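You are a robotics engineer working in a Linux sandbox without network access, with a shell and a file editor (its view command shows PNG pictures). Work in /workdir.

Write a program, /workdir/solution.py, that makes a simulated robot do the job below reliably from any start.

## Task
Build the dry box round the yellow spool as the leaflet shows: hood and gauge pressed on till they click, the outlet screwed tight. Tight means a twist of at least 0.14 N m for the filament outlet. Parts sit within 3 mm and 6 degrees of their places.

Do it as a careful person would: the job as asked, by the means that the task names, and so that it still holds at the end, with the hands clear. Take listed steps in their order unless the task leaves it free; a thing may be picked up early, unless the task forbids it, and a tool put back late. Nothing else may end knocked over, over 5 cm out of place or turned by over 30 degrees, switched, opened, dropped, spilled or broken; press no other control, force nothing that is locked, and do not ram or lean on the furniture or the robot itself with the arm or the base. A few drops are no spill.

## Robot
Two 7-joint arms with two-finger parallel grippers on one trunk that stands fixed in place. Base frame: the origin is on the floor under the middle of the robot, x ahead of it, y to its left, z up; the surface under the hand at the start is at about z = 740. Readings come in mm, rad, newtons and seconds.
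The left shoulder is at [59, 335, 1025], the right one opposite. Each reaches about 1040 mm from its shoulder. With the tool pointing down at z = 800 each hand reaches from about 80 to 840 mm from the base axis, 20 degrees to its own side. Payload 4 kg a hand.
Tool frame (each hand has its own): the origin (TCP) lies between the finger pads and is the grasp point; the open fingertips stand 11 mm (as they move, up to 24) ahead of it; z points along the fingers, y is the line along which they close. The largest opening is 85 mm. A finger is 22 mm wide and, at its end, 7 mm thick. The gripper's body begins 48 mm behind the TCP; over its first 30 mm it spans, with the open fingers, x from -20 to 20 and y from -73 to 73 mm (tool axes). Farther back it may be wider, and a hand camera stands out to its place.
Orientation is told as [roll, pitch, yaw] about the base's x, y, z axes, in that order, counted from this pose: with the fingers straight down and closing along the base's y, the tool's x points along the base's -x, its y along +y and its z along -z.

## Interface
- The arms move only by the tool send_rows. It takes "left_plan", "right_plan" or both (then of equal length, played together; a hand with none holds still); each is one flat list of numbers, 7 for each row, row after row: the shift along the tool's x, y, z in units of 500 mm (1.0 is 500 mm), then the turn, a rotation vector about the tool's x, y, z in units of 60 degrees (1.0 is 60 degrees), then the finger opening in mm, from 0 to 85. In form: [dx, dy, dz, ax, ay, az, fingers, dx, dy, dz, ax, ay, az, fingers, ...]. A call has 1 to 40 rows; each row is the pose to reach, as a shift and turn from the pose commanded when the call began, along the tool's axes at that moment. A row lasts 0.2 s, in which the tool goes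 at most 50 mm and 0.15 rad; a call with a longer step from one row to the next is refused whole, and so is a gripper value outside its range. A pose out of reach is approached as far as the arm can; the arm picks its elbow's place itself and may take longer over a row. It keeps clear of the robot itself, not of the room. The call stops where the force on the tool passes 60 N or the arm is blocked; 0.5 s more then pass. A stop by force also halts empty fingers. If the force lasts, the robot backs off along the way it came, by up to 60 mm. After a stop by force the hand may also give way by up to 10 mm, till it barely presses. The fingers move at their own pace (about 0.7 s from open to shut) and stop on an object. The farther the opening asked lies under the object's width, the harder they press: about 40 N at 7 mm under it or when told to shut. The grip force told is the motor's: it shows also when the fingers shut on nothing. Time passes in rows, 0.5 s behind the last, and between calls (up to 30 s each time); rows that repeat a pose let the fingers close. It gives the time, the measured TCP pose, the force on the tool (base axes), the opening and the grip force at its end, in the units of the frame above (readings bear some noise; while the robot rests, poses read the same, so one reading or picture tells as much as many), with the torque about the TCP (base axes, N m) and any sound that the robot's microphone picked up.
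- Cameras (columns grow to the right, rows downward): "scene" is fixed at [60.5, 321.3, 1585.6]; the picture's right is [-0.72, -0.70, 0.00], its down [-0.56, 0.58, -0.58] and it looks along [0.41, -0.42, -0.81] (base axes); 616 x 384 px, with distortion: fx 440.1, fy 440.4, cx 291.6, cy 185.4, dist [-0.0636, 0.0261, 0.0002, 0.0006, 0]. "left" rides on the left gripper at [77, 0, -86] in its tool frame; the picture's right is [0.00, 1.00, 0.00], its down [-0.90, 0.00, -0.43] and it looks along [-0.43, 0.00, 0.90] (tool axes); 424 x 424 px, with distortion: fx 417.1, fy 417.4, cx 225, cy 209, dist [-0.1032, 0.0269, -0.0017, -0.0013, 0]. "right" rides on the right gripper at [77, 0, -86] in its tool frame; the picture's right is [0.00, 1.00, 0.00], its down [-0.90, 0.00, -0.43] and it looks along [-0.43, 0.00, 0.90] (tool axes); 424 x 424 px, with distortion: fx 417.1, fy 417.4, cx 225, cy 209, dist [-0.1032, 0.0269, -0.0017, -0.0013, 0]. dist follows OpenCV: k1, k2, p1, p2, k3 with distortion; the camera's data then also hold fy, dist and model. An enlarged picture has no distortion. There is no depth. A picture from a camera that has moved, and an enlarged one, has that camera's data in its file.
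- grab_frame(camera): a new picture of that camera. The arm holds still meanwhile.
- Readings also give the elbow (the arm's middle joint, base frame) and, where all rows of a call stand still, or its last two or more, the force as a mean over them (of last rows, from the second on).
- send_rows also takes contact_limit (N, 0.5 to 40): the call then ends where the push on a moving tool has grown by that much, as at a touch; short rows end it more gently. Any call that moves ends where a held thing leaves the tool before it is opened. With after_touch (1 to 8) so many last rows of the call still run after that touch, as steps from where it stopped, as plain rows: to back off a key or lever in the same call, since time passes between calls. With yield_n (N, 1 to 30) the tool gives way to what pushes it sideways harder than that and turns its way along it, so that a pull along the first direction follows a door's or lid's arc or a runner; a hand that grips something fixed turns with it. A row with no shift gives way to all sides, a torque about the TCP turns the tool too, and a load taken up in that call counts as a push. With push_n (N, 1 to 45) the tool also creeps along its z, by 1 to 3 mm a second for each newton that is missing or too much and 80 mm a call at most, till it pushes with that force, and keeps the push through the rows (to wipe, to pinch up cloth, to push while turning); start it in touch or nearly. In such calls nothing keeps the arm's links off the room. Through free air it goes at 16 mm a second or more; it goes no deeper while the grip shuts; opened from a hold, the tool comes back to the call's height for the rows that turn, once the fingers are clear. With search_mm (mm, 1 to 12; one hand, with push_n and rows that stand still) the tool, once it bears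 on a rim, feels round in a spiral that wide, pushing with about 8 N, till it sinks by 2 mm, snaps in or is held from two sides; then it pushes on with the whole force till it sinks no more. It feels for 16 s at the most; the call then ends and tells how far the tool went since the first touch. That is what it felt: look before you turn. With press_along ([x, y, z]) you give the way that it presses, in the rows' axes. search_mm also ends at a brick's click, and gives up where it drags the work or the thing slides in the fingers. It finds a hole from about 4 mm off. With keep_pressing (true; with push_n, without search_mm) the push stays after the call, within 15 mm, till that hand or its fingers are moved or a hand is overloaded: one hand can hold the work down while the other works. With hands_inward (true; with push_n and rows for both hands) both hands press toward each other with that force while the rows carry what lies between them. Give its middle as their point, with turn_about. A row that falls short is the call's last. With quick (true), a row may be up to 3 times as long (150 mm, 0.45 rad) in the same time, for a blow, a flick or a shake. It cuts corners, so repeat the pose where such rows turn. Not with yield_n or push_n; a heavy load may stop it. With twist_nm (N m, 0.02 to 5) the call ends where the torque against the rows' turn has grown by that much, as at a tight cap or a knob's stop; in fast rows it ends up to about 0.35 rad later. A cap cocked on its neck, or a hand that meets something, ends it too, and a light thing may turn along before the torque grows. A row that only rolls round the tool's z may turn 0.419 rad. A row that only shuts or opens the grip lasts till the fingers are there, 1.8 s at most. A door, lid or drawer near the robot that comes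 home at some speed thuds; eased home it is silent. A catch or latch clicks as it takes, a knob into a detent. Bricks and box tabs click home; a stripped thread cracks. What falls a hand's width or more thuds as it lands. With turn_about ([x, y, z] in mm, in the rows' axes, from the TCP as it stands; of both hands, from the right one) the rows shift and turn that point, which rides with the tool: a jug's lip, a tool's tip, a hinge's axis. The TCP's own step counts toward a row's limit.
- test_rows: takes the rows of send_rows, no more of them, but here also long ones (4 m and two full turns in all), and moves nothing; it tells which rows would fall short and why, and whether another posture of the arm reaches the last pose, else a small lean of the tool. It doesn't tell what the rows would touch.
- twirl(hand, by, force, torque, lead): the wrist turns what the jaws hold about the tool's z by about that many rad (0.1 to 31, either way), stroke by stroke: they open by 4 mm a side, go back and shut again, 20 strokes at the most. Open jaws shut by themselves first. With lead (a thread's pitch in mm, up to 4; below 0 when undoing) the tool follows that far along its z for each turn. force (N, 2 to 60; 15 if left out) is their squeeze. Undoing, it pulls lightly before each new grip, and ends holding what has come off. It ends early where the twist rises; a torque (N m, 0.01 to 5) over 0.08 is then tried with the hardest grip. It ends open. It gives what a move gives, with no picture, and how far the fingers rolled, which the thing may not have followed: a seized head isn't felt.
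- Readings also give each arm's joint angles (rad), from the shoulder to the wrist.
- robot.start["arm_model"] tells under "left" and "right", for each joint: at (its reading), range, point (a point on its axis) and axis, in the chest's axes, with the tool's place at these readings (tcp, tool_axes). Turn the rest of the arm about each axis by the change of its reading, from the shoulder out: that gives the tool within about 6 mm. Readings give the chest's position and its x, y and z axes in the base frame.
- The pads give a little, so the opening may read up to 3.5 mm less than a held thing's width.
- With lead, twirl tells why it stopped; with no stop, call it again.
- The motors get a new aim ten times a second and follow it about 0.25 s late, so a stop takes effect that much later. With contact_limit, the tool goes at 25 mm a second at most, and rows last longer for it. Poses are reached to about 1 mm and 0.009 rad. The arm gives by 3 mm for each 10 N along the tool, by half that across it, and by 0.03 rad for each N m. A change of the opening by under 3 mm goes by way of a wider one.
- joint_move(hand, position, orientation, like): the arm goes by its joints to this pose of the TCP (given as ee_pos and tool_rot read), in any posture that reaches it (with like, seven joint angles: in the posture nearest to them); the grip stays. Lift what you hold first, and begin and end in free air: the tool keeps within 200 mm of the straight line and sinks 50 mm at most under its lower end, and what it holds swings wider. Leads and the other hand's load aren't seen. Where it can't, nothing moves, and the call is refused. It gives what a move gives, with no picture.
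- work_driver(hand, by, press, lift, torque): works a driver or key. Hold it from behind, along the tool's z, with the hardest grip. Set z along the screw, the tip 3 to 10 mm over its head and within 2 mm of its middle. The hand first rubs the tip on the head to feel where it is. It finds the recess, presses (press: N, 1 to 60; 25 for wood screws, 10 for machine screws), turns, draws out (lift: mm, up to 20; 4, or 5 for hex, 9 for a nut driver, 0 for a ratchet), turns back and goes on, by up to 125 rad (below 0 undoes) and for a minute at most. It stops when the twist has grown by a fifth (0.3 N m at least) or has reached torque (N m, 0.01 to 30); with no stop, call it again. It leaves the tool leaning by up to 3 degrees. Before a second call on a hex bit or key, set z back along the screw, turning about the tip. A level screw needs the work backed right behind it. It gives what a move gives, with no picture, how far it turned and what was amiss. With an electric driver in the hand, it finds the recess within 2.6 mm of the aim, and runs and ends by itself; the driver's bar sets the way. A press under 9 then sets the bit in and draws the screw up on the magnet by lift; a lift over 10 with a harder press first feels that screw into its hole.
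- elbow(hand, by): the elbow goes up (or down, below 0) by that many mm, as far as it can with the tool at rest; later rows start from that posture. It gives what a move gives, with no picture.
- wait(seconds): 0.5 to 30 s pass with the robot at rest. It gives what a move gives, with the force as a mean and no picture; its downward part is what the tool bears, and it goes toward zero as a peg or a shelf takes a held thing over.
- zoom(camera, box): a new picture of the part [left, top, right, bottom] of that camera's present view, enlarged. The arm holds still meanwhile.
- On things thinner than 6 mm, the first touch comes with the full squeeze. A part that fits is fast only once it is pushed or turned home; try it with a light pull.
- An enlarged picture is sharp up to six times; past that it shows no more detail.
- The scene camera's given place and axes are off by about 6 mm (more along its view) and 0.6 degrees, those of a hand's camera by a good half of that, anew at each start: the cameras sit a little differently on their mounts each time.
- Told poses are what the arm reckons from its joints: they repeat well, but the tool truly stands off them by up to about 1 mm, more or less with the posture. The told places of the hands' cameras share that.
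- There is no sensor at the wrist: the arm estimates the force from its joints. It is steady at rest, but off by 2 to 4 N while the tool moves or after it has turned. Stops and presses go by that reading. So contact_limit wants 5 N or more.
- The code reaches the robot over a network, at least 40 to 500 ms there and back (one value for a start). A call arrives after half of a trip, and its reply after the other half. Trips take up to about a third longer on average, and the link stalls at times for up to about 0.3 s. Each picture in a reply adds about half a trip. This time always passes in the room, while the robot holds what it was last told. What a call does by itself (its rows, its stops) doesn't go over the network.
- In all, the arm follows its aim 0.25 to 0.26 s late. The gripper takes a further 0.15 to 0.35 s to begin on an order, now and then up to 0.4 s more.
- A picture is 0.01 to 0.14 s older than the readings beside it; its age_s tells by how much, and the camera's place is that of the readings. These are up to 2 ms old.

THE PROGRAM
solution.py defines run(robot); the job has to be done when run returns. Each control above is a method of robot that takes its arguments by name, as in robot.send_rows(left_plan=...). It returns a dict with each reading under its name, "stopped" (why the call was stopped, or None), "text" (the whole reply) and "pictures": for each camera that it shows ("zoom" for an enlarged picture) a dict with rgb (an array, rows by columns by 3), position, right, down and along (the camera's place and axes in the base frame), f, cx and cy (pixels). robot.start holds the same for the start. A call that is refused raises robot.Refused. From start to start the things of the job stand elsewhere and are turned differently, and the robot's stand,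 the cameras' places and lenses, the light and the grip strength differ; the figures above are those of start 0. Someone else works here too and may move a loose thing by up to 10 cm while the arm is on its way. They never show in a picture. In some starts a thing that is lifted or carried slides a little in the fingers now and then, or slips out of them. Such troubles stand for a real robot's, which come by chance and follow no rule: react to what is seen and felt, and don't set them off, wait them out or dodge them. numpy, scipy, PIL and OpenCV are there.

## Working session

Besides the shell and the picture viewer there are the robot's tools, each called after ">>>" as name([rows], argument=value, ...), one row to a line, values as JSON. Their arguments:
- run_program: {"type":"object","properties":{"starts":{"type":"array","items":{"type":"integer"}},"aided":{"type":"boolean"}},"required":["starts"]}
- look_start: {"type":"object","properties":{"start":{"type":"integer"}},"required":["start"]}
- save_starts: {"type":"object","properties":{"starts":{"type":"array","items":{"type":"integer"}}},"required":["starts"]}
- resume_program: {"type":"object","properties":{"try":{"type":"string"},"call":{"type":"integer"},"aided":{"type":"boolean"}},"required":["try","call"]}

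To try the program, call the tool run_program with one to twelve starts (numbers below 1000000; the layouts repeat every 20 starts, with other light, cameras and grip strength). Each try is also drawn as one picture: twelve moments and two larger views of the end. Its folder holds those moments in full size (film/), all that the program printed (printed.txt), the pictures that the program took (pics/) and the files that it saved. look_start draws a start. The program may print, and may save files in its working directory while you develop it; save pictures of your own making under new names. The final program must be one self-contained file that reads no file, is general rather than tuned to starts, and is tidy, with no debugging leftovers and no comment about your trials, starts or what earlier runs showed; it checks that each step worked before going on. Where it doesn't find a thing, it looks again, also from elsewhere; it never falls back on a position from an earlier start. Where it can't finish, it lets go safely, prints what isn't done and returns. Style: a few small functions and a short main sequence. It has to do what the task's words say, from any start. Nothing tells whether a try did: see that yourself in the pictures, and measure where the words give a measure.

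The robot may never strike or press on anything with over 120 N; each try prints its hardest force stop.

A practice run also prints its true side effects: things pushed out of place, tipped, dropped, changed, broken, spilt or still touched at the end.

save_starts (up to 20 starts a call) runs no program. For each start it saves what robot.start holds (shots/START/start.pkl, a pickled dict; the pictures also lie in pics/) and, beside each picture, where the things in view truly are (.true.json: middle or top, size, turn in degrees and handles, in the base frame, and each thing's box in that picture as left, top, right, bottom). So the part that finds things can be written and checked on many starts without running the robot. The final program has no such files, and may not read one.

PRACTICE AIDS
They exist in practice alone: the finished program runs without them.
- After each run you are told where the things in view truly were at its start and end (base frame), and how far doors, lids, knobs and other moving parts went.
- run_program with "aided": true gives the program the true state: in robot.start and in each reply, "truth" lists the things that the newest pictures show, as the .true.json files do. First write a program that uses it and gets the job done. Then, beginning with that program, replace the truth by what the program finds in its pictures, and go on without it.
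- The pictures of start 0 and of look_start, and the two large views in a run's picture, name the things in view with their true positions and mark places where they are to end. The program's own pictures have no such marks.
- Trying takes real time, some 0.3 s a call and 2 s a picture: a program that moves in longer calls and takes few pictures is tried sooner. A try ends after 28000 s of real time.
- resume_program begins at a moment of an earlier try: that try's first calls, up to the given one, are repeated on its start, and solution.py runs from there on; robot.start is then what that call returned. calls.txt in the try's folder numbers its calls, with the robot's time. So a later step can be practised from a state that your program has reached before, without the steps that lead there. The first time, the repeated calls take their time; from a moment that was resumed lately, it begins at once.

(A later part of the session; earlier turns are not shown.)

```bash
cd /workdir; ls; ls src dev runs; wc -l src/*; cat src/a_head.py src/b_arm.py
```

```text
dev
mont.py
pics
runs
shots
solution.py
src
start0
tab.py
dev:
e1.py
e10.py
e11.py
e12.py
e13.py
e14.py
e15.py
e2.py
e3.py
e4.py
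e5.py
e6.py
e7.py
e8.py
e9.py
fake.py
lay.py
lib0.py
t1.py
t2.py
t3.py
t4.py
t5.py
t6.py
t7.py
t8.py
t9.py
vis0.py

runs:
002_start4
003_start4
004_start4
005_start4
006_start4
007_start4
008_start4
009_start4
010_start4
011_start4
012_start4
013_start4
014_start4
015_start4
016_start4
017_start4
018_start4
019_start4
020_start4
021_start4
022_start4
023_start4
024_start0
024_start17
025_start0
025_start13
025_start3

src:
a_head.py
b_arm.py
c_parts.py
e_job.py
z_aided.py
   96 src/a_head.py
  120 src/b_arm.py
   75 src/c_parts.py
  266 src/e_job.py
  109 src/z_aided.py
  666 total
"""Build the filament dry box: pod, rollers, spool, hood, gauge and outlet, in the leaflet's order.

Lengths are in mm, angles in rad. A pose is a 4 x 4 matrix. A thing's frame has its origin in the
middle of its underside and z up. A hand's frame has its origin at the TCP, z up along the wrist,
y along the closing line, and the camera on its -x side.
"""
from dataclasses import dataclass, field
from itertools import product

import cv2
import numpy as np
from numpy.linalg import inv, norm
from scipy.ndimage import map_coordinates
from scipy.optimize import least_squares
from scipy.spatial.transform import Rotation

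PI = np.pi
TABLE = 740.0
TO_TOOL = np.array([-1.0, 1.0, -1.0])  # hand axes to the robot's tool axes


class Trouble(Exception):
    """A step did not go as it should."""


# ---------------------------------------------------------------- geometry

def pose(x=0.0, y=0.0, z=0.0, yaw=0.0, pitch=0.0, roll=0.0):
    T = np.eye(4)
    T[:3, :3] = Rotation.from_euler('xyz', [roll, pitch, yaw]).as_matrix()
    T[:3, 3] = x, y, z
    return T


def apply(T, points):
    return points @ T[:3, :3].T + T[:3, 3]


def raised(T, dz):
    return pose(z=dz) @ T


def wrap(angle):
    return (angle + PI) % (2 * PI) - PI


def lean_of(T):
    """The rotation vector that tips the vertical onto the pose's z axis."""
    axis = np.cross([0, 0, 1], T[:3, 2])
    return axis * np.arctan2(norm(axis), T[2, 2]) / max(norm(axis), 1e-9)


def yaw_of(T):
    R = Rotation.from_rotvec(-lean_of(T)).as_matrix() @ T[:3, :3]
    return np.arctan2(R[1, 0], R[0, 0])


def turned(T, rotvec, pivot):
    M = np.eye(4)
    M[:3, :3] = Rotation.from_rotvec(rotvec).as_matrix()
    M[:3, 3] = pivot - M[:3, :3] @ pivot
    return M @ T


def block(length, width, z0, z1, x=0.0, y=0.0, n=2):
    """The corners of a box, or a lattice of n points a side through it."""
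    sides = (np.linspace(x - length / 2, x + length / 2, n), np.linspace(y - width / 2, y + width / 2, n),
             np.linspace(z0, z1, n))
    return np.array(list(product(*sides)))


def disc(diameter, *heights, x=0.0):
    a = np.linspace(0, 2 * PI, 48, endpoint=False)
    return np.array([[x + diameter / 2 * np.cos(t), diameter / 2 * np.sin(t), z] for z in heights for t in a])


def wheel(diameter, axis_z, *xs):
    """Circles round a level axis that runs along x."""
    return disc(diameter, *xs)[:, ::-1] + [0, 0, axis_z]


def tip_length(opening):
    """How far the fingertips stand below the TCP."""
    return 57.15 * np.sqrt(1 - (opening / 114.3 - 0.085) ** 2) - 31.9


def hand_blocks(opening, n=2):
    """Pads, fingers, knuckles, body, camera and wrist, in the hand's frame."""
    tip, half = -tip_length(opening), opening / 2
    fingers = [b for s in (-1, 1) for b in (block(22, 7, tip, tip + 38, 0, s * (half + 3.5), n),
                                            block(24, 8, tip + 12, tip + 45, 0, s * (half + 11), n),
                                            block(40, 30, tip + 42, 50, 0, s * (half + 14), n))]
    return fingers + [block(44, 146, 48, 80, n=n), block(42, 44, 62, 110, -80, n=n),
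                      block(92, 92, 80, 320, n=n), block(50, 90, 150, 205, -66, n=n)]


# ---------------------------------------------------------------- the arms

class Arm:
    """One arm: its readings, its reach and its basic moves."""
    UPPER, FORE, WRIST, REACH = 420.8, 314.3, 310.0, 718.0

    def __init__(self, robot, name):
        self.robot, self.name = robot, name
        self.side = 1 if name == 'left' else -1
        self.shoulder = np.array([60.0, 330.0 * self.side, 1025.0])
        self.parking = pose(300, 480 * self.side, 1100, 1.6 * self.side)
        self.mount = np.zeros(6)  # how the camera sits off its nominal place
        self.load, self.grip = None, np.eye(4)  # what is held, and its pose in the hand
        self.heard = []
        self.read(robot.start)
        self.aim, self.opening = self.T, 85.0

    def read(self, reply):
        roll, pitch, yaw = reply[f'{self.name}_tool_rot']
        self.T = pose(*reply[f'{self.name}_ee_pos'], yaw, pitch, roll)
        self.lift_force = reply.get(f'{self.name}_mean force', reply[f'{self.name}_contact_force'])[2]
        self.width = reply[f'{self.name}_gripper_width']
        self.joints = reply[f'{self.name}_joint angles']
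        self.heard += [s for line in reply['text'].splitlines() if line.startswith('heard:')
                       for s in line[6:].strip().split(', ')]
        return reply

    def azimuth(self, T):
        return np.arctan2(*(T[:3, 3] - self.shoulder)[1::-1])

    def twist(self, T):
        """The hand's yaw against the arm's plane; the last joint stops near 0 and 2 pi."""
        return (yaw_of(T) - self.azimuth(T)) % (2 * PI)

    def stretch(self, T):
        return norm(T[:3, 3] + self.WRIST * T[:3, 2] - self.shoulder)

    def reaches(self, T):
        v, d = T[:3, 3] + self.WRIST * T[:3, 2] - self.shoulder, self.stretch(T)
        if d > self.REACH:
            return False
        rise = np.arcsin(v[2] / d) - np.arccos(np.clip((self.FORE ** 2 + d * d - self.UPPER ** 2) / (2 * self.FORE * d), -1, 1))
        forearm = np.r_[v[:2] / norm(v[:2]) * np.cos(rise), np.sin(rise)]
        return -forearm @ T[:3, 2] > np.cos(1.97)

    def leaned(self, T):
        """The pose, leaned about the foot of the load as far as it takes to be in reach."""
        a, pivot = self.azimuth(T), (T @ self.grip)[:3, 3]
        for angle in np.arange(0, 0.7, 0.005):
            L = turned(T, angle * np.array([np.sin(a), -np.cos(a), 0]), pivot)
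            if self.reaches(L):
                break
        return L

    def sweep(self, goal, bow):
        """Poses from here to the goal, bowed aside, turning the way round that the wrist allows."""
        now = PI - self.side * self.joints[6]
        now += wrap(self.twist(self.aim) - now)
        turn, a, b = self.twist(goal) - now, self.aim[:3, 3], goal[:3, 3]
        if abs(wrap(turn)) < 0.15:
            turn = wrap(turn)
        poses = []
        for t in np.linspace(0, 1, int(max((norm((b - a)[:2]) + norm(bow)) / 20, abs(turn) / 0.12)) + 2):
            p = a + (b - a) * t + 4 * t * (1 - t) * bow
            T = pose(*p, self.azimuth(pose(*p)) + now + turn * t)
            poses.append(turned(T, lean_of(self.aim) * (1 - t) + lean_of(goal) * t, p))
        return np.array(poses)

    def follow(self, poses, opening=None, pressing=False, **options):
        """Play the poses as rows. Tells why the robot stopped, if it did."""
        self.opening = self.opening if opening is None else opening
        for i in range(0, len(poses), 40):
            rows = []
            for T in poses[i:i + 40]:
                D = inv(self.aim) @ T
                turn = Rotation.from_matrix(D[:3, :3]).as_rotvec()
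                rows += [*(D[:3, 3] * TO_TOOL / 500), *(turn * TO_TOOL / (PI / 3)), self.opening]
            reply = self.read(self.robot.send_rows(**{f'{self.name}_plan': [float(v) for v in rows]}, **options))
            if reply['stopped']:
                self.aim = self.T
                if 'contact_limit' not in options:
                    raise Trouble(reply['stopped'].split(';')[0])
                return reply['stopped']
            self.aim = T
        if not pressing:  # in free air the measured pose keeps the reckoned aim from drifting
            self.aim = between(self.aim, self.T, 0.5)
        return None

    def go(self, *goals, step=None, **options):
        """Straight through the goals, leaning where the arm is too short, and come to rest."""
        step = step or (self.load.kind.pace if self.load else 42)
        poses = [self.leaned(T) for T in in_steps([self.aim, *goals], step)]
        return self.follow(in_steps([self.aim, *poses, poses[-1]], 48, 0.145), **options)

    def fingers(self, opening, **options):
        self.follow([self.aim] * 2, opening, **options)

    def swing_to(self, T):
        """Go by the joints into the plain elbow-up posture."""
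        like = [-self.side * self.azimuth(T), 0.3, 0, 1.4, 0, 1.4, self.side * (PI - self.twist(T))]
        self.read(self.robot.joint_move(hand=self.name, position=T[:3, 3].tolist(),
                                        orientation=[0.0, 0.0, float(yaw_of(T))], like=[float(q) for q in like]))
        self.aim = self.T


def between(A, B, t):
    M = turned(A, Rotation.from_matrix(B[:3, :3] @ A[:3, :3].T).as_rotvec() * t, A[:3, 3])
    M[:3, 3] += (B - A)[:3, 3] * t
    return M


def in_steps(poses, step, turn=0.13):
    """The poses after the first, with more put in wherever the way between two is too long."""
    out = []
    for A, B in zip(poses, poses[1:]):
        n = int(max(norm((B - A)[:3, 3]) / step, Rotation.from_matrix(B[:3, :3] @ A[:3, :3].T).magnitude() / turn)) + 1
        out += [between(A, B, k / n) for k in range(1, n + 1)]
    return out
```

```bash
cd /workdir; cat src/c_parts.py src/e_job.py
```

```text
# ---------------------------------------------------------------- the things

def yaws(n):
    return [pose(yaw=a) for a in np.arange(n) * 2 * PI / n]


SPOOL_TURNS = [pose(z=70, yaw=a, pitch=b) @ pose(z=-70) for a in (0, PI) for b in (0, -0.3, 0.3, -0.55, 0.55)]


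@dataclass
class Kind:
    size: tuple                 # length, width and height
    rest: float = 0.0           # its underside above the table, as it is laid out
    grasp: tuple = (0, 0, 0)    # where the TCP holds it
    turns: list = None          # turns that leave it the same
    widths: tuple = None        # finger opening: to go round it, while it is held, to let it go
    over: float = 45.0          # this high above its seat it clears the work
    entry: float = 12.0         # from this high above its seat it may touch
    creep: float = 2.5          # the length of one step down from there
    click: float = 0.0          # if it clicks home: the hardest push to try, in N
    pace: float = 21.0          # how far it is carried in one row


KINDS = {
    'base': Kind((168, 84, 40)),
    'leaflet': Kind((420, 193, 265)),
    'chock': Kind((112, 64, 26)),
    'pod': Kind((44, 44, 18), 0, (0, 0, 30), yaws(24), (60, 44, 52), 45, 9),
    'roller': Kind((64, 26, 26), 0, (0, 0, 32), yaws(2), (40, 20, 27), 35, 13),
    'spool': Kind((140, 44, 140), 7, (0, 0, 128), SPOOL_TURNS, (70, 44, 62), 35, 9, pace=11),
    'hood': Kind((161, 77, 200), 0, (4, 0, 202.5), yaws(1), (40, 16, 40), 176, 14, 2.5, 24),
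    'gauge': Kind((45, 45, 19), 0, (0, 0, 31.5), yaws(24), (61, 45, 55), 45, 11, 1.4, 10),
    'outlet': Kind((26, 26, 31), 0, (0, 0, 32), yaws(24), (44, 26, 36), 40, 7, 1.4),
}


@dataclass(eq=False)
class Thing:
    name: str
    host: 'Thing' = None                        # what it goes onto
    seats: list = field(default_factory=list)   # its equally good places, in the host's frame
    T: np.ndarray = None                        # where it was last seen
    seat: np.ndarray = None                     # the place it has been fitted to

    @property
    def kind(self):
        return KINDS[self.name]

    def top(self, points, margin):
        """How high it reaches at each of these places, if it is widened by the margin."""
        length, width, height = self.kind.size
        if self.name == 'leaflet':  # its origin is under its front edge, from where it leans back
            x, y = np.moveaxis(apply(inv(self.T), points)[..., :2], -1, 0)
            inside = (abs(x) < length / 2 + margin) & (y > -margin)
            return np.where(inside, TABLE + np.minimum(2 * (y + margin), height), -np.inf)
        level = pose(*self.T[:3, 3], yaw_of(self.T))
        corners = apply(inv(level) @ self.T, block(length, width, 0, height))
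        local = apply(inv(level), points)[..., :2]
        inside = ((local > corners.min(0)[:2] - margin) & (local < corners.max(0)[:2] + margin)).all(-1)
        return np.where(inside, self.T[2, 3] + corners[:, 2].max(), -np.inf)


def kit():
    """The base, and the parts in the order of the leaflet."""
    base = Thing('base')
    hood = Thing('hood', base, [pose(z=10, yaw=a) for a in (0, PI)])
    return base, [
        Thing('pod', base, [pose(z=10, yaw=a + b) for a in (-PI / 2, PI / 2) for b in (0, -0.25, 0.25)]),
        *[Thing('roller', base, [pose(x, 0, 21, a) for x in (-42, 42) for a in (-PI / 2, PI / 2)]) for _ in range(2)],
        Thing('spool', base, [pose(z=32) @ turn for turn in SPOOL_TURNS]),
        hood,
        Thing('gauge', hood, [pose(-50, 0, 171.5, a + b) for a in (0, PI) for b in (0, -0.3, 0.3, -0.6, 0.6)]),
        Thing('outlet', hood, [pose(54.4, 0, 177, a + PI / 4) for a in (0, PI)])]


# ---------------------------------------------------------------- the job

class Job:
    def __init__(self, robot):
        self.robot = robot
        self.arms = [Arm(robot, 'left'), Arm(robot, 'right')]
        self.base, self.parts = kit()
        self.leaflet, self.chock = Thing('leaflet'), Thing('chock')
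        self.things = [self.base, *self.parts, self.leaflet, self.chock]

    # ---- choosing and moving

    def built(self):
        return [self.base] + [p for p in self.parts if p.seat is not None]

    def floor(self, arm, hands, opening, margin, ignore=()):
        """For each pose, the TCP's height at which the hand or its load would touch something below."""
        shape = np.concatenate([b[b[:, 2] == b[:, 2].min()] for b in hand_blocks(opening, 4)])
        if arm.load:
            length, width, height = arm.load.kind.size
            shape = np.r_[shape, apply(arm.grip, block(length, width, 0, height, n=4))]
        points = np.array([apply(H, shape) for H in hands])
        tops = [t.top(points, margin) for t in self.things if t.T is not None and t is not arm.load and t not in ignore]
        below = np.max([np.full(points.shape[:2], TABLE), *tops], axis=0)
        return (below - points[..., 2]).max(axis=1) + np.array(hands)[:, 2, 3]

    def cost(self, arm, hand, opening, ignore):
        """How awkward it is for this arm to come down to this pose."""
        stretch, twist = arm.stretch(hand), arm.twist(hand)
        crowded = sum(penalty for margin, penalty in ((2, 1000), (10, 100), (18, 40), (30, 15))
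                      if self.floor(arm, [hand], opening, margin, ignore)[0] > hand[2, 3] + 0.01)
        return (1000 * (not arm.reaches(hand)) + crowded + 0.6 * max(0, stretch - 630) + 3 * max(0, 280 - stretch)
                + 100 * norm(lean_of(hand)) + 200 * max(0, 0.5 - min(twist, 2 * PI - twist))
                + 2 * abs(twist - arm.twist(arm.T)))

    def best_seat(self, arm, part, grip):
        """The cost and the pose, in the host's frame, of the handiest free seat."""
        taken = [p.seat[:3, 3] for p in self.parts if p.seat is not None and p.name == part.name]
        options = []
        for seat in part.seats:
            if all(norm(seat[:3, 3] - t) > 1 for t in taken):
                hand = part.host.T @ seat @ inv(grip)
                strokes = (0, -PI / 4, -PI / 2) if part.name == 'outlet' else (0,)
                cost = max(self.cost(arm, hand @ pose(yaw=a), part.kind.widths[2], [part, *self.built()]) for a in strokes)
                options.append((cost + self.later_cost(part, part.host.T @ seat), seat))
        return min(options, key=lambda o: o[0])

    def later_cost(self, part, T):
        """How far the arms would have to stretch for what goes onto this part, with it at T."""
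        return sum(min(max(0, a.stretch(raised(T @ p.seats[0], 40)) - 640, a.stretch(raised(p.T, 40)) - 680) for a in self.arms)
                   for p in self.parts if p.host is part and p.T is not None)

    def plan(self, part, arms):
        """The arm, the hand's pose and the grip with which to take the part."""
        options = []
        for arm, side in product(arms, (0, PI) if part.name == 'hood' else (0,)):
            grip = inv(pose(*part.kind.grasp, side))
            placing = self.best_seat(arm, part, grip)[0] + 40 * side / PI
            for turn in part.kind.turns:
                hand = part.T @ turn @ inv(grip)
                options.append((placing + self.cost(arm, hand, part.kind.widths[0], [part]), arm, hand, grip))
        cost, *choice = min(options, key=lambda o: o[0])
        if cost >= 1000:
            raise Trouble(f'no hand can take the {part.name} to its place')
        return choice

    def route(self, arm, goal):
        """The way to the goal. A load goes low and round other things; an empty hand goes over them."""
        aside = np.cross((goal - arm.aim)[:3, 3], [0, 0, 1])
        options = []
        for bow in (0, -0.1, 0.1, -0.2, 0.2, -0.35, 0.35) if arm.load else (0,):
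            way = arm.sweep(goal, bow * aside)
            z = self.floor(arm, way, arm.opening, 22 if arm.load else 70) + 14
            z = np.max([z, np.r_[z[1:], z[-1]], np.r_[z[0], z[:-1]]], axis=0)
            low, high = sorted((arm.aim[2, 3], goal[2, 3]))
            z = np.maximum(np.minimum(np.maximum.accumulate(z), np.maximum.accumulate(z[::-1])[::-1]), low if arm.load else high)
            way[:, 2, 3] = z
            astray = bow and any(arm.stretch(T) < 290 or T[0, 3] < 230 or T[1, 3] > 300 or not arm.reaches(T) for T in way[3:-3])
            options.append((np.mean(z - low + 50) * (1 + 2.7 * bow ** 2) + 1000 * astray, way))
        return min(options, key=lambda o: o[0])[1]

    def travel(self, arm, goal):
        for other in self.arms:
            if other is not arm and goal is not arm.parking and norm((other.T - other.parking)[:3, 3]) > 20:
                self.travel(other, other.parking)
        near = norm((goal - arm.aim)[:2, 3]) < 35 and abs(wrap(yaw_of(goal) - yaw_of(arm.aim))) < 0.3
        arm.go(*([] if near else self.route(arm, goal)), goal)
        if norm((arm.T - arm.leaned(goal))[:3, 3]) > 12:
            raise Trouble(f'the {arm.name} hand fell short')

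    # ---- taking a part

    def approach(self, part):
        """Close in on the part, looking from high up and from near, until it is right under a hand."""
        arms, near = self.arms, False
        for _ in range(8):
            arm, hand, grip = self.plan(part, arms)
            rise = 65 if near else max(130, 1000 - hand[2, 3])
            self.travel(arm, raised(hand, rise) @ pose(x=0 if near else -30))
            before = part.T
            if not self.spot(arm, part, near):
                if not near:
                    self.survey([part])
                arms, near = self.arms, False
            elif norm((part.T - before)[:3, 3]) > 15:
                arms, near = self.arms, False
            elif near:
                return self.plan(part, arms)
            else:
                arms, near = [arm], True
        raise Trouble(f'the {part.name} could not be closed in on')

    def pick(self, part):
        arm, hand, grip = self.approach(part)
        if abs(wrap(yaw_of(hand) - yaw_of(arm.aim))) > 0.3:
            self.travel(arm, raised(hand, 65))
        arm.go(raised(hand, 50), raised(hand, 24), step=8, opening=part.kind.widths[0])
        if arm.go(hand, step=6, contact_limit=10) and arm.T[2, 3] > hand[2, 3] + 2:
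            raise Trouble(f'the fingers met something on the way to the {part.name}')
        arm.fingers(0)
        arm.load, arm.grip = part, grip
        arm.go(raised(arm.aim, 16), step=8)
        self.check_grip(arm)
        return arm

    # ---- fitting a part

    def line_up(self, arm, part):
        """Carry the part over its seat and measure both. Returns the seat in the host's frame."""
        for _ in range(5):
            seat = self.best_seat(arm, part, arm.grip)[1]
            hover = raised(part.host.T @ seat, part.kind.over) @ inv(arm.grip)
            self.travel(arm, self.host_view(arm, part, hover))
            self.check_grip(arm)
            before = part.host.T
            if not self.spot(arm, part.host, True):
                self.survey([part.host])
            elif norm((part.host.T - before)[:3, 3]) < 10:
                return seat
        raise Trouble(f'the {part.host.name} could not be lined up with')

    def host_view(self, arm, part, hover):
        """From where the camera sees the host past the part in the hand."""
        if part.name == 'spool':
            return max((raised(hover, 30) @ pose(y=y) for y in (-75, 75)),
                       key=lambda H: -self.cost(arm, H, 44, self.built()))
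        return raised(hover, 0 if part.name == 'hood' else 35)

    def lower(self, arm, part, target, entry):
        """Creep down until the part clicks or bears. Returns how far it stands above the target."""
        hand = target @ inv(arm.grip)
        if entry:
            arm.go(raised(hand, entry + 3), step=12)
            arm.go(raised(hand, entry))
        rest, arm.heard = arm.lift_force, []
        while True:
            arm.follow([raised(arm.aim, -part.kind.creep * k) for k in (0.5, 1, 1, 1)], pressing=True)
            proud, lag = arm.T[2, 3] - hand[2, 3], arm.T[2, 3] - arm.aim[2, 3]
            push = max(5.0, part.kind.click * (proud < 2.5))
            if 'snap' in arm.heard or arm.lift_force - rest > push or lag > 1.3 * push or proud < -8:
                return proud

    def insert(self, arm, part):
        for nudge in (0, 1, -1):
            seat = self.line_up(arm, part)
            target = part.host.T @ seat @ pose(x=nudge)
            hover = raised(target, part.kind.over)
            arm.go(raised(hover, max(0, (arm.aim @ arm.grip - hover)[2, 3])) @ inv(arm.grip), hover @ inv(arm.grip))
            if part.name == 'hood':
                arm.go(*[raised(target, z) @ inv(arm.grip) for z in (130, 90, 45)], step=15)
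            self.check_grip(arm)
            proud = self.lower(arm, part, target, part.kind.entry)
            if 'snap' in arm.heard if part.kind.click else proud < 1.6:
                return seat
            arm.go(hover @ inv(arm.grip), step=12)
        raise Trouble(f'the {part.name} does not go into its place')

    def let_go(self, arm, part):
        arm.follow([raised(arm.aim, (arm.T - arm.aim)[2, 3] * k) for k in (0.4, 0.8)], pressing=True)
        arm.fingers(part.kind.widths[2], pressing=True)
        part.T, arm.load, arm.grip = arm.T @ arm.grip, None, np.eye(4)

    def click_hood_again(self, hood):
        """Take the hood by its handle where it sits, and press it home."""
        arm, hand, grip = self.approach(hood)
        arm.go(raised(hand, 40), hand, step=12, opening=hood.kind.widths[0])
        arm.fingers(0)
        arm.load, arm.grip = hood, grip
        for lift in (0, 6):
            self.lower(arm, hood, hood.host.T @ hood.seat, lift)
            if 'snap' in arm.heard:
                break
        self.let_go(arm, hood)
        arm.go(raised(arm.aim, 60), step=15)
        arm.fingers(85)
        if 'snap' not in arm.heard:
            raise Trouble('the hood does not click again')

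    def screw_tight(self, arm, part):
        """Start the thread while the outlet is still held, then twirl it until the twist stops the wrist."""
        arm.follow([raised(arm.aim @ pose(yaw=-a), -a / 4) for a in np.linspace(0, PI / 2, 13)], pressing=True)
        self.let_go(arm, part)
        for _ in range(6):
            stroke_end = part.host.T @ part.seat @ pose(z=31, yaw=-PI / 2)
            if 'pop' in arm.heard:
                arm.go(raised(arm.aim, 60), step=15)
                arm.fingers(85)
                self.click_hood_again(part.host)
                self.travel(arm, raised(stroke_end, 60))
                self.spot(arm, part.host, True)
                stroke_end = part.host.T @ part.seat @ pose(z=31, yaw=-PI / 2)
                arm.go(raised(stroke_end, 25), opening=38)
                arm.heard = []
            arm.go(stroke_end, step=8)
            reply = arm.read(self.robot.twirl(hand=arm.name, by=25.0, force=4.0, torque=0.18, lead=1.5))
            arm.aim = arm.T
            if 'twist' in reply['text'] and reply['fingers rolled'] < 0.3 and 'pop' not in arm.heard:
                return
        raise Trouble('the outlet does not get tight')

    def fit(self, part):
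        arm = self.pick(part)
        part.seat = self.insert(arm, part)
        if part.name == 'outlet':
            self.screw_tight(arm, part)
        else:
            self.let_go(arm, part)
        arm.go(raised(arm.aim, 45), step=15)
        arm.go(raised(arm.aim, 35), opening=85)
        self.check_seated(arm, part)

    def back_off(self):
        for arm in self.arms:
            if norm((arm.T - arm.parking)[:3, 3]) > 20:
                if arm.load:
                    arm.load.T = pose(*arm.T[:2, 3], TABLE, yaw_of(arm.T @ arm.grip))
                arm.load, arm.grip, arm.aim = None, np.eye(4), arm.T
                arm.fingers(min(85, arm.width + 14))
                arm.go(raised(arm.aim, 50), step=15)
                arm.go(raised(arm.aim, 20), opening=85)

    def build(self, part):
        for _ in range(4):
            try:
                return self.fit(part)
            except Trouble as trouble:
                print(f'Trying the {part.name} again: {trouble}')
                part.seat = None
                self.back_off()
        raise Trouble(f'the {part.name} is not fitted')

    def clear_hands(self):
        for arm in self.arms:
            self.travel(arm, arm.parking)


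def run(robot):
    job = Job(robot)
    try:
        job.get_ready()
        for part in job.parts:
            job.build(part)
    except Trouble as trouble:
        print('Not done:', trouble)
        return
    job.clear_hands()
```

```bash
cd /workdir; cat src/z_aided.py dev/fake.py dev/lay.py dev/vis0.py
```

```text
# ================================================================ development hooks
import pickle, time, traceback
ANOM = Rotation.from_matrix([[0, 1, 0], [-.9026, 0, -.4305], [-.4305, 0, .9026]]).as_matrix()
NAMES = {'base': 'dry box base', 'pod': 'desiccant pod', 'roller': 'spool roller', 'spool': 'small filament spool', 'hood': 'dry box hood',
         'gauge': 'humidity gauge', 'outlet': 'filament outlet', 'leaflet': 'dry box leaflet', 'chock': 'spool chock'}
DATA, LOG, TRUTH = [], [], {}
def log(*a): LOG.append(' '.join(str(x) for x in a))
def true_pose(name, t):
    h = {'roller': 13, 'outlet': 14, 'leaflet': 133}.get(name, KINDS[name].size[2] / 2); yaw = np.radians(t['yaw'])
    if name == 'roller' and t['centre'][2] < 760: yaw += PI / 2
    if name in ('pod', 'gauge', 'outlet'): yaw = 0
    T = pose(*t['centre'][:2], t['centre'][2] - h, yaw)
    return T @ pose(y=-96) if name == 'leaflet' else T
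def snap(job, arm, tag, thing=None, box=(0, 0, 424, 424)):
    o = job.robot.zoom(camera=arm.name, box=[int(b) for b in box]); p = o['pictures']['zoom']
    DATA.append(dict(tag=tag, name=thing and thing.name, guess=thing and thing.T, hand=arm.name, T=arm.T, width=arm.width, load=arm.load and arm.load.name,
                     grip=arm.grip, pic=p, truth=o['truth'], box=box, time=job.robot.now))
    for n, full in NAMES.items():
        ts = [t for t in o['truth'] if t['name'] == full]
        if ts and n != 'roller' and not (arm.load and arm.load.name == n) and tag != 'seated':
            if n in TRUTH and norm(np.subtract(TRUTH[n]['centre'], ts[0]['centre'])) > 4 and [x for x in job.things if x.name == n][0].seat is None: log('   MOVED', n, TRUTH[n]['centre'], ts[0]['centre'], ts[0]['yaw'], ts[0]['tilt'], 'seen at', tag, job.robot.now)
        if ts: TRUTH[n] = ts[0]
    return o['truth']
def window(arm, pts, margin):
    R = arm.T[:3, :3] * TO_TOOL; C = arm.T[:3, 3] + R @ [77, 0, -87]; q = (pts - C) @ (ANOM @ R.T).T
    u = q[:, :2] / q[:, 2:] * 400 + [218, 210]; m = margin / q[:, 2].mean() * 400
    lo, hi = np.clip(u.min(0) - m, 0, 424), np.clip(u.max(0) + m, 0, 424); r = np.clip((hi - lo).max() / 2, 36, 212); c = np.clip((lo + hi) / 2, r, 424 - r)
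    return [*(c - r), *(c + r)]
def nearest(job, thing, truth, T):
    c = [true_pose(thing.name, t) for t in truth if t['name'] == NAMES[thing.name]]
    if thing.name == 'roller' and T is not None and T[2, 3] < 745: c = [x for x in c if x[2, 3] < 745]
    return min(c, key=lambda x: norm((x - T)[:3, 3])) if c else None
def spot(job, arm, thing, near):
    l, w, h = thing.kind.size
    truth = snap(job, arm, 'near' if near else 'far', thing, window(arm, apply(thing.T, block(l, w, 0, h)), 18) if near else (0, 0, 424, 424))
    if arm.load and arm.load.name in ('gauge', 'outlet'): snap(job, arm, 'seat', thing, window(arm, apply(thing.T @ arm.load.seats[0], disc(arm.load.kind.size[0], 5)), 15))
    T = nearest(job, thing, truth, thing.T)
    if T is None or norm((T - thing.T)[:3, 3]) > 130: return False
    t = min([t for t in truth if t['name'] == NAMES[thing.name]], key=lambda t: norm(t['centre'] - T[:3, 3]))
    if abs(t['tilt'] - 90 * (thing.name in ('roller', 'spool'))) > 20: log('FALLEN', t); fallen(job, arm, thing, T); raise SystemError('fallen')
    if norm((T - thing.T)[:3, 3]) > 4: log('   shifted', thing.name, (T - thing.T)[:3, 3], 'near' if near else 'far')
    thing.T = T
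    return True
def fallen(job, arm, thing, T):
    thing.T = raised(T, 740 - T[2, 3]); l, w, h = thing.kind.size
    for z in (1000, max(850, 780 + h)):
        job.travel(arm, pose(*T[:2, 3], z, arm.azimuth(T) + 2.2)); snap(job, arm, 'fallen', thing)
    snap(job, arm, 'fallen', thing, window(arm, apply(thing.T, block(l, w, 0, h)), 18))
def check_grip(job, arm):
    part = arm.load; l, w, h = part.kind.size; part.T = arm.T @ arm.grip
    truth = snap(job, arm, 'held', part, (0, 0, 424, 424) if part.name in ('hood', 'spool') else window(arm, apply(part.T, block(l, w, 0, h)), 10))
    ts = [t for t in truth if t['name'] == NAMES[part.name]]
    t = min(ts, key=lambda t: norm(t['centre'] - part.T[:3, 3])) if ts else None
    h = {'roller': 13, 'outlet': 14}.get(part.name, h / 2)
    d = t and apply(inv(arm.T), np.array(t['centre'])) - apply(arm.grip, np.array([0, 0, h]))
    log('  held', part.name, 'w', arm.width, t and np.round(d, 1), t and t['tilt'], 'z', round(arm.T[2, 3]), 't', job.robot.now)
    if abs(arm.width - part.kind.widths[1]) > 3: part.T = raised(part.T, 740 + part.kind.rest - part.T[2, 3]); raise Trouble(f'lost the {part.name}')
    if t and norm(d) > 1.6: arm.grip = pose(*(d * (abs(d) > 1.2))) @ arm.grip; log('   SLID', part.name, np.round(d, 1), t['tilt'])
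def check_seated(job, arm, part):
    truth = snap(job, arm, 'seated', part)
    snap(job, arm, 'seated', part, window(arm, apply(part.T, block(*part.kind.size[:2], 0, part.kind.size[2])), 12))
    host = nearest(job, part.host, truth, part.host.T); T = nearest(job, part, truth, part.T)
    log('SEATED', part.name, np.round((inv(host) @ T)[:3, 3], 1), arm.heard, 't', job.robot.now); part.host.T = host
    if part.name == 'hood': part.T = T
def survey(job, things=None):
    for y, yaw in ((170, 0.1), (330, -0.7)):
        for arm in job.arms:
            arm.go(pose(290, y * arm.side, 1190, yaw * arm.side))
            truth = snap(job, arm, 'survey') + [t for t in job.robot.start['truth'] if 'leaflet' in t['name']]
            if not things: [snap(job, arm, 'fingers', None, b) for b in ((0, 264, 160, 424), (264, 264, 424, 424))]
            for n in NAMES:
                for t in [t for t in truth if t['name'] == NAMES[n]]:
                    T = true_pose(n, t); same = [x for x in (things or job.things) if x.name == n]
                    free = [x for x in same if x.T is None or things and n != 'roller']
                    if free and all(x.T is None or norm((x.T - T)[:3, 3]) > 5 for x in same): free[0].T = T
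    log('survey', [(t.name, t.T is not None) for t in job.things if t.T is None])
def get_ready(job):
    for arm in job.arms:
        [snap(job, arm, 'fingers', None, b) for b in ((0, 264, 160, 424), (264, 264, 424, 424))]
        arm.go(raised(arm.aim, max(0, 1070 - arm.T[2, 3])))
        arm.swing_to(pose(400, 260 * arm.side, 1100, 0.2 * arm.side))
    survey(job)
Job.spot, Job.check_grip, Job.check_seated, Job.survey, Job.get_ready = spot, check_grip, check_seated, survey, get_ready
def traced(cls, name, show):
    f = getattr(cls, name)
    def g(self, *a, **k):
        out = f(self, *a, **k); show(self, a, out); return out
    setattr(cls, name, g)
traced(Job, 'lower', lambda j, a, o: log('  lower', a[1].name, a[0].name, 'proud', round(o, 1), 'F', a[0].lift_force, 'lag', np.round((a[0].T - a[0].aim)[:3, 3], 1), a[0].heard, 'stretch', round(a[0].stretch(a[0].T))))
traced(Job, 'approach', lambda j, a, o: log('PICK', a[0].name, o[0].name, np.round(o[1][:3, 3]), 'twist', round(o[0].twist(o[1]), 2), 'lean', round(norm(lean_of(o[1])), 2), 't', j.robot.now))
class Spy:
    def __init__(s, robot): s.r = robot; s.start = robot.start; s.Refused = robot.Refused; s.now = 0; s.n = 0
    def __getattr__(s, name):
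        def f(**k):
            o = getattr(s.r, name)(**k); s.now = o.get('time', s.now); s.n += 1
            odd = [l[:110] for l in o['text'].split('\n') if not l.startswith(('time', 'left_', 'right_', 'chest', 'stops so', 'strokes')) and 'joints allow' not in l]
            if name != 'zoom' and odd: log('     ', s.n, name, odd, s.now, o['left_ee_pos'] if 'left' in str(k) else o['right_ee_pos'])
            return o
        return f
_run = run
def run(robot):
    t0 = time.time()
    try: _run(Spy(robot))
    except SystemError: print('fallen')
    except Exception: traceback.print_exc()
    finally:
        pickle.dump(DATA, open('data.pkl', 'wb')); open('log.txt', 'w').write('\n'.join(LOG) + '\n'); print('real', round(time.time() - t0), 'pics', len(DATA))
"""kinematic stand-in for the robot, to catch coding errors before a try"""
import sys,pickle,runpy,time,numpy as np
from scipy.spatial.transform import Rotation as Rot
sys.path.insert(0,'/workdir/dev'); from lay import layout
G=runpy.run_path('/workdir/solution.py',run_name='x'); G=G['run'].__globals__
s=int(sys.argv[1]); st=pickle.load(open(f'/workdir/shots/{s}/start.pkl','rb')); TR=layout(s); st['truth']=TR
class Fake:
    class Refused(Exception): pass
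    start=st
    def __init__(f): f.T={h:G['pose'](*st[h+'_ee_pos'],*st[h+'_tool_rot'][::-1]) for h in('left','right')}; f.w={'left':85,'right':85}; f.t=0; f.n=0
    def out(f,text=''):
        o={'stopped':None,'text':text,'time':round(f.t,1),'truth':TR,'pictures':{'zoom':None}}
        for h,T in f.T.items():
            sd=1 if h=='left' else -1; psi=(G['yaw_of'](T)-np.arctan2(T[1,3]-330*sd,T[0,3]-60))%(2*np.pi)
            o.update({h+'_ee_pos':list(T[:3,3]),h+'_tool_rot':list(Rot.from_matrix(T[:3,:3]).as_euler('xyz')),h+'_contact_force':[0,0,0],h+'_gripper_width':f.w[h],h+'_joint angles':[0]*6+[sd*(np.pi-psi)]})
        return o
    def zoom(f,**k): return f.out()
    def joint_move(f,hand,position,orientation,like): f.T[hand]=G['pose'](*position,orientation[2]); return f.out()
    def twirl(f,**k): return {**f.out('twist'),'fingers rolled':0}
    def send_rows(f,**k):
        h=[x for x in k if 'plan' in x][0][:-5]; r=np.reshape(k[h+'_plan'],(-1,7)); assert len(r)<=40
        d=np.diff(np.r_[np.zeros((1,7)),r],axis=0); assert np.linalg.norm(d[:,:3],axis=1).max()*500<=50.01,d
        R=Rot.from_rotvec(np.r_[np.zeros((1,3)),r[:,3:6]*np.pi/3]); assert (R[:-1].inv()*R[1:]).magnitude().max()<=.15
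        D=np.eye(4); D[:3,3]=r[-1,:3]*500*[-1,1,-1]; D[:3,:3]=Rot.from_rotvec(r[-1,3:6]*np.pi/3*[-1,1,-1]).as_matrix(); f.T[h]=f.T[h]@D; f.w[h]=r[-1,6]; f.t+=len(r)*.2+.5
        return f.out()
J=G['Job']
def lower(j,arm,part,target,entry): arm.go(target@np.linalg.inv(arm.grip)); arm.heard=['snap']; return 0
def seated(j,arm,part): part.T=part.host.T@part.seat@(np.eye(4)); TR[:]=[t for t in TR]; 
def spot(j,arm,t,near): return True
def route(j,arm,goal,f=J.route):
    w=f(j,arm,goal)
    if arm.load: print('   route',arm.load.name,arm.name,len(w),'z',np.round(w[::max(1,len(w)//7),2,3]-w[0,2,3]*0-740).astype(int))
    return w
J.lower,J.check_seated,J.check_grip,J.spot,J.route=lower,seated,lambda j,a:None,spot,route
t=time.time(); f=Fake(); G['_run'](G['Spy'](f)); print(s,'sim',round(f.t),'cpu',round(time.time()-t),[l.split()[1:3] for l in G['LOG'] if l.startswith('PICK')] if len(sys.argv)>2 else '')
import json,numpy as np
def layout(s):
    t={}
    for c in ['scene','left','right']:
        for th in json.load(open(f'/workdir/shots/{s}/pics/000_{c}.true.json'))['things']: t[(th['name'],tuple(th['centre']))]=th
    return list(t.values())
if __name__=='__main__':
  for s in range(20):
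    T=layout(s); o=[]
    for n,a in [('dry box base','B'),('desiccant pod','P'),('spool roller','R'),('small filament spool','S'),('dry box hood','H'),('humidity gauge','G'),('filament outlet','O')]:
        for t in T:
            if t['name']==n:
                c=np.array(t['centre'][:2]); o.append(f"{a}{np.linalg.norm(c-[60,330]):.0f}/{np.linalg.norm(c-[60,-330]):.0f}"+(f"({c[0]:.0f},{c[1]:.0f},{t['yaw']:.0f})" if a=='B' else ''))
    print(s,' '.join(o),[ (t['centre'][:2],t['yaw']) for t in T if 'leaflet' in t['name']])
import numpy as np, cv2, pickle
from scipy.spatial.transform import Rotation as Rot
from scipy.optimize import least_squares
from scipy.ndimage import map_coordinates, gaussian_filter
ANOM=Rot.from_matrix([[0,1,0],[-.9026,0,-.4305],[-.4305,0,.9026]]).as_matrix()
class View:
    def __init__(s,pic,mount=np.zeros(6),hand=None,tool=None):
        s.rgb=pic['rgb'].astype(np.float32); s.pic=pic; s.hand=hand; s.tool=tool
        s.C0=np.array(pic['position'],float); s.A0=Rot.from_matrix(np.array([pic['right'],pic['down'],pic['along']])).as_matrix()
        if tool is not None:
            s.R=s.A0.T@ANOM; s.p=tool[0]; s.Ctold=s.C0; s.C0=s.p+s.R@[77,0,-87]
        s.f=pic['f']; s.c=np.array([pic['cx'],pic['cy']]); s.set(mount)
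    def set(s,m):
        s.C=s.C0+m[:3]@s.A0; s.A=Rot.from_rotvec(np.asarray(m[3:6])/100).as_matrix()@s.A0
        s.dc=m[6] if len(m)>6 else 0
    def project(s,P):
        q=(P-s.C)@s.A.T; return q[...,:2]/q[...,2:]*s.f+s.c+s.dc
    def ray(s,u):
        u=(np.asarray(u,float)-s.c-s.dc)/s.f; return np.concatenate([u,np.ones_like(u[...,:1])],-1)@s.A
    def onplane(s,u,z):
        d=s.ray(u); return s.C+d*((z-s.C[2])/d[...,2:])
def place(P,pose):
    return P@Rot.from_euler('z',pose[3]).as_matrix().T+pose[:3]
def box(l,w,z0,z1,x=0,y=0): return np.array([[x+a*l/2,y+b*w/2,z] for a in(-1,1) for b in(-1,1) for z in(z0,z1)])
def disc(d,*zs,x=0,y=0,n=48):
    a=np.arange(n)*2*np.pi/n
    return np.array([[x+d/2*np.cos(t),y+d/2*np.sin(t),z] for z in zs for t in a])
def outline(v,W,spacing=4):
    """indices i,j, fraction, outward normal"""
    u=v.project(W); h=cv2.convexHull(u.astype(np.float32),returnPoints=False)[:,0]; k=np.roll(h,-1)
    e=u[k]-u[h]; L=np.linalg.norm(e,axis=1); cum=np.concatenate([[0],np.cumsum(L)])
    s=np.arange(spacing/2,cum[-1],spacing); m=np.searchsorted(cum,s)-1
    n=np.c_[e[m,1],-e[m,0]]/L[m,None]
    return h[m],k[m],((s-cum[m])/L[m])[:,None],n
def edges(img,u,n,r):
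    t=np.arange(-r-1,r+1.01,.5); q=u[:,None]+n[:,None]*t[None,:,None]
    prof=map_coordinates(img,[q[...,1],q[...,0]],order=1,cval=np.nan)
    g=np.nan_to_num(prof[:,:-2]-prof[:,2:],nan=-1); t=t[1:-1]
    k=np.clip(g.argmax(1),1,len(t)-2); i=np.arange(len(u)); a,b,c=g[i,k-1],g[i,k],g[i,k+1]
    off=t[k]+.25*np.clip((a-c)/np.minimum(a-2*b+c,-1e-9),-2,2)
    return off,np.where((g.min(1)>-1)&(b>=a)&(b>=c),b,0)
def load(run):
    L=pickle.load(open(f'/workdir/runs/{run}/log.pkl','rb')); V={}; st={}
    for i,(n,k,o) in enumerate(L):
        st.update(o)
        if n=='zoom' and 'zoom' in o['pictures']:
            h=k['camera']; tool=None
            if h!='scene':
                r=st[h+'_tool_rot']; tool=(np.array(st[h+'_ee_pos']),Rot.from_euler('xyz',r).as_matrix()@np.diag([-1.,1,-1]),st[h+'_gripper_width'])
            V[i+1]=View(o['pictures']['zoom'],hand=h,tool=tool); V[i+1].truth=o.get('truth')
    return V,L
def rectify(v,pose,z,ext,res):
    xs=np.arange(ext[0],ext[1],res); ys=np.arange(ext[3],ext[2],-res); X,Y=np.meshgrid(xs,ys)
    u=v.project(place(np.stack([X,Y,X*0+z],-1),pose)).astype(np.float32)
    return cv2.remap(v.rgb,u[...,0],u[...,1],cv2.INTER_LINEAR)
def draw(v,solids,scale=2,gamma=1,col=(0,255,0)):
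    im=cv2.resize((255*(v.rgb/255)**gamma).astype(np.uint8),None,fx=scale,fy=scale,interpolation=cv2.INTER_CUBIC)
    for W in solids:
        u=(v.project(W)+.5)*scale-.5; h=cv2.convexHull(u.astype(np.float32))[:,0]
        cv2.polylines(im,[np.round(h*16).astype(np.int32)],True,col,1,cv2.LINE_AA,4)
    return im
def save(fn,ims,n=3):
    h=max(i.shape[0] for i in ims); w=max(i.shape[1] for i in ims)
    W=np.zeros((h*((len(ims)+n-1)//n),w*min(n,len(ims)),3),np.uint8)
    for k,i in enumerate(ims): W[h*(k//n):h*(k//n)+i.shape[0],w*(k%n):w*(k%n)+i.shape[1]]=np.clip(i,0,255)
    cv2.imwrite(fn,W[...,::-1])
def gfit(views,model,x0,score,radii=(14,7,4,3,3),setup=None,prior=None,verbose=True):
    """model(x,v)-> list of (world pts,sign); general offline fit"""
    x=np.array(x0,float); imgs=[score(v.rgb) for v in views]
    for r in radii:
        if setup: setup(x)
        obs=[]
        for v,img in zip(views,imgs):
            for si,(W,sg) in enumerate(model(x,v)):
                i,j,t,n=outline(v,W); u=v.project(W[i]*(1-t)+W[j]*t)
                im=img[si] if isinstance(img,list) else img
                off,g=edges(im*sg,u,n,r); ok=g>.35*np.percentile(g,80)
                obs.append((v,si,i[ok],j[ok],t[ok],n[ok],(u*n).sum(1)[ok]+off[ok]))
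        def res(x,split=False):
            if setup: setup(x)
            M={id(v):model(x,v) for v in views}; out=[]
            for v,si,i,j,t,n,d in obs:
                W=M[id(v)][si][0]; out.append((v.project(W[i]*(1-t)+W[j]*t)*n).sum(1)-d)
            if split: return out
            if prior: out.append(prior(x))
            return np.concatenate(out)
        s=least_squares(res,x,loss='cauchy',f_scale=max(.4,r/6),x_scale='jac'); x=s.x
    if verbose: print('med|r|',[f'{np.median(abs(o)):.2f}/{np.median(o):+.2f}' for o in res(x,True)])
    return x
def grid(v,pose,fn,ext,res,step=5,gamma=.6):
    xs=np.arange(ext[0],ext[1],res); ys=np.arange(ext[3],ext[2],-res); X,Y=np.meshgrid(xs,ys)
    u=v.project(place(np.stack(fn(X,Y),-1),pose)).astype(np.float32)
    im=(255*(cv2.remap(v.rgb,u[...,0],u[...,1],cv2.INTER_CUBIC).clip(0,255)/255)**gamma).astype(np.uint8).copy()
    for x in np.arange(np.ceil(ext[0]/step)*step,ext[1],step):
        for y in np.arange(np.ceil(ext[2]/step)*step,ext[3],step):
            i,j=int(round((x-ext[0])/res)),int(round((ext[3]-y)/res)); cv2.drawMarker(im,(i,j),(0,255,0),cv2.MARKER_CROSS,3,1)
        if x%(2*step)==0: cv2.putText(im,f'{x:.0f}',(int((x-ext[0])/res)-8,12),0,.4,(255,255,0))
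    for y in np.arange(np.ceil(ext[2]/step)*step,ext[3],step):
        if y%(2*step)==0: cv2.putText(im,f'{y:.0f}',(2,int((ext[3]-y)/res)+4),0,.4,(255,255,0))
    return im
```

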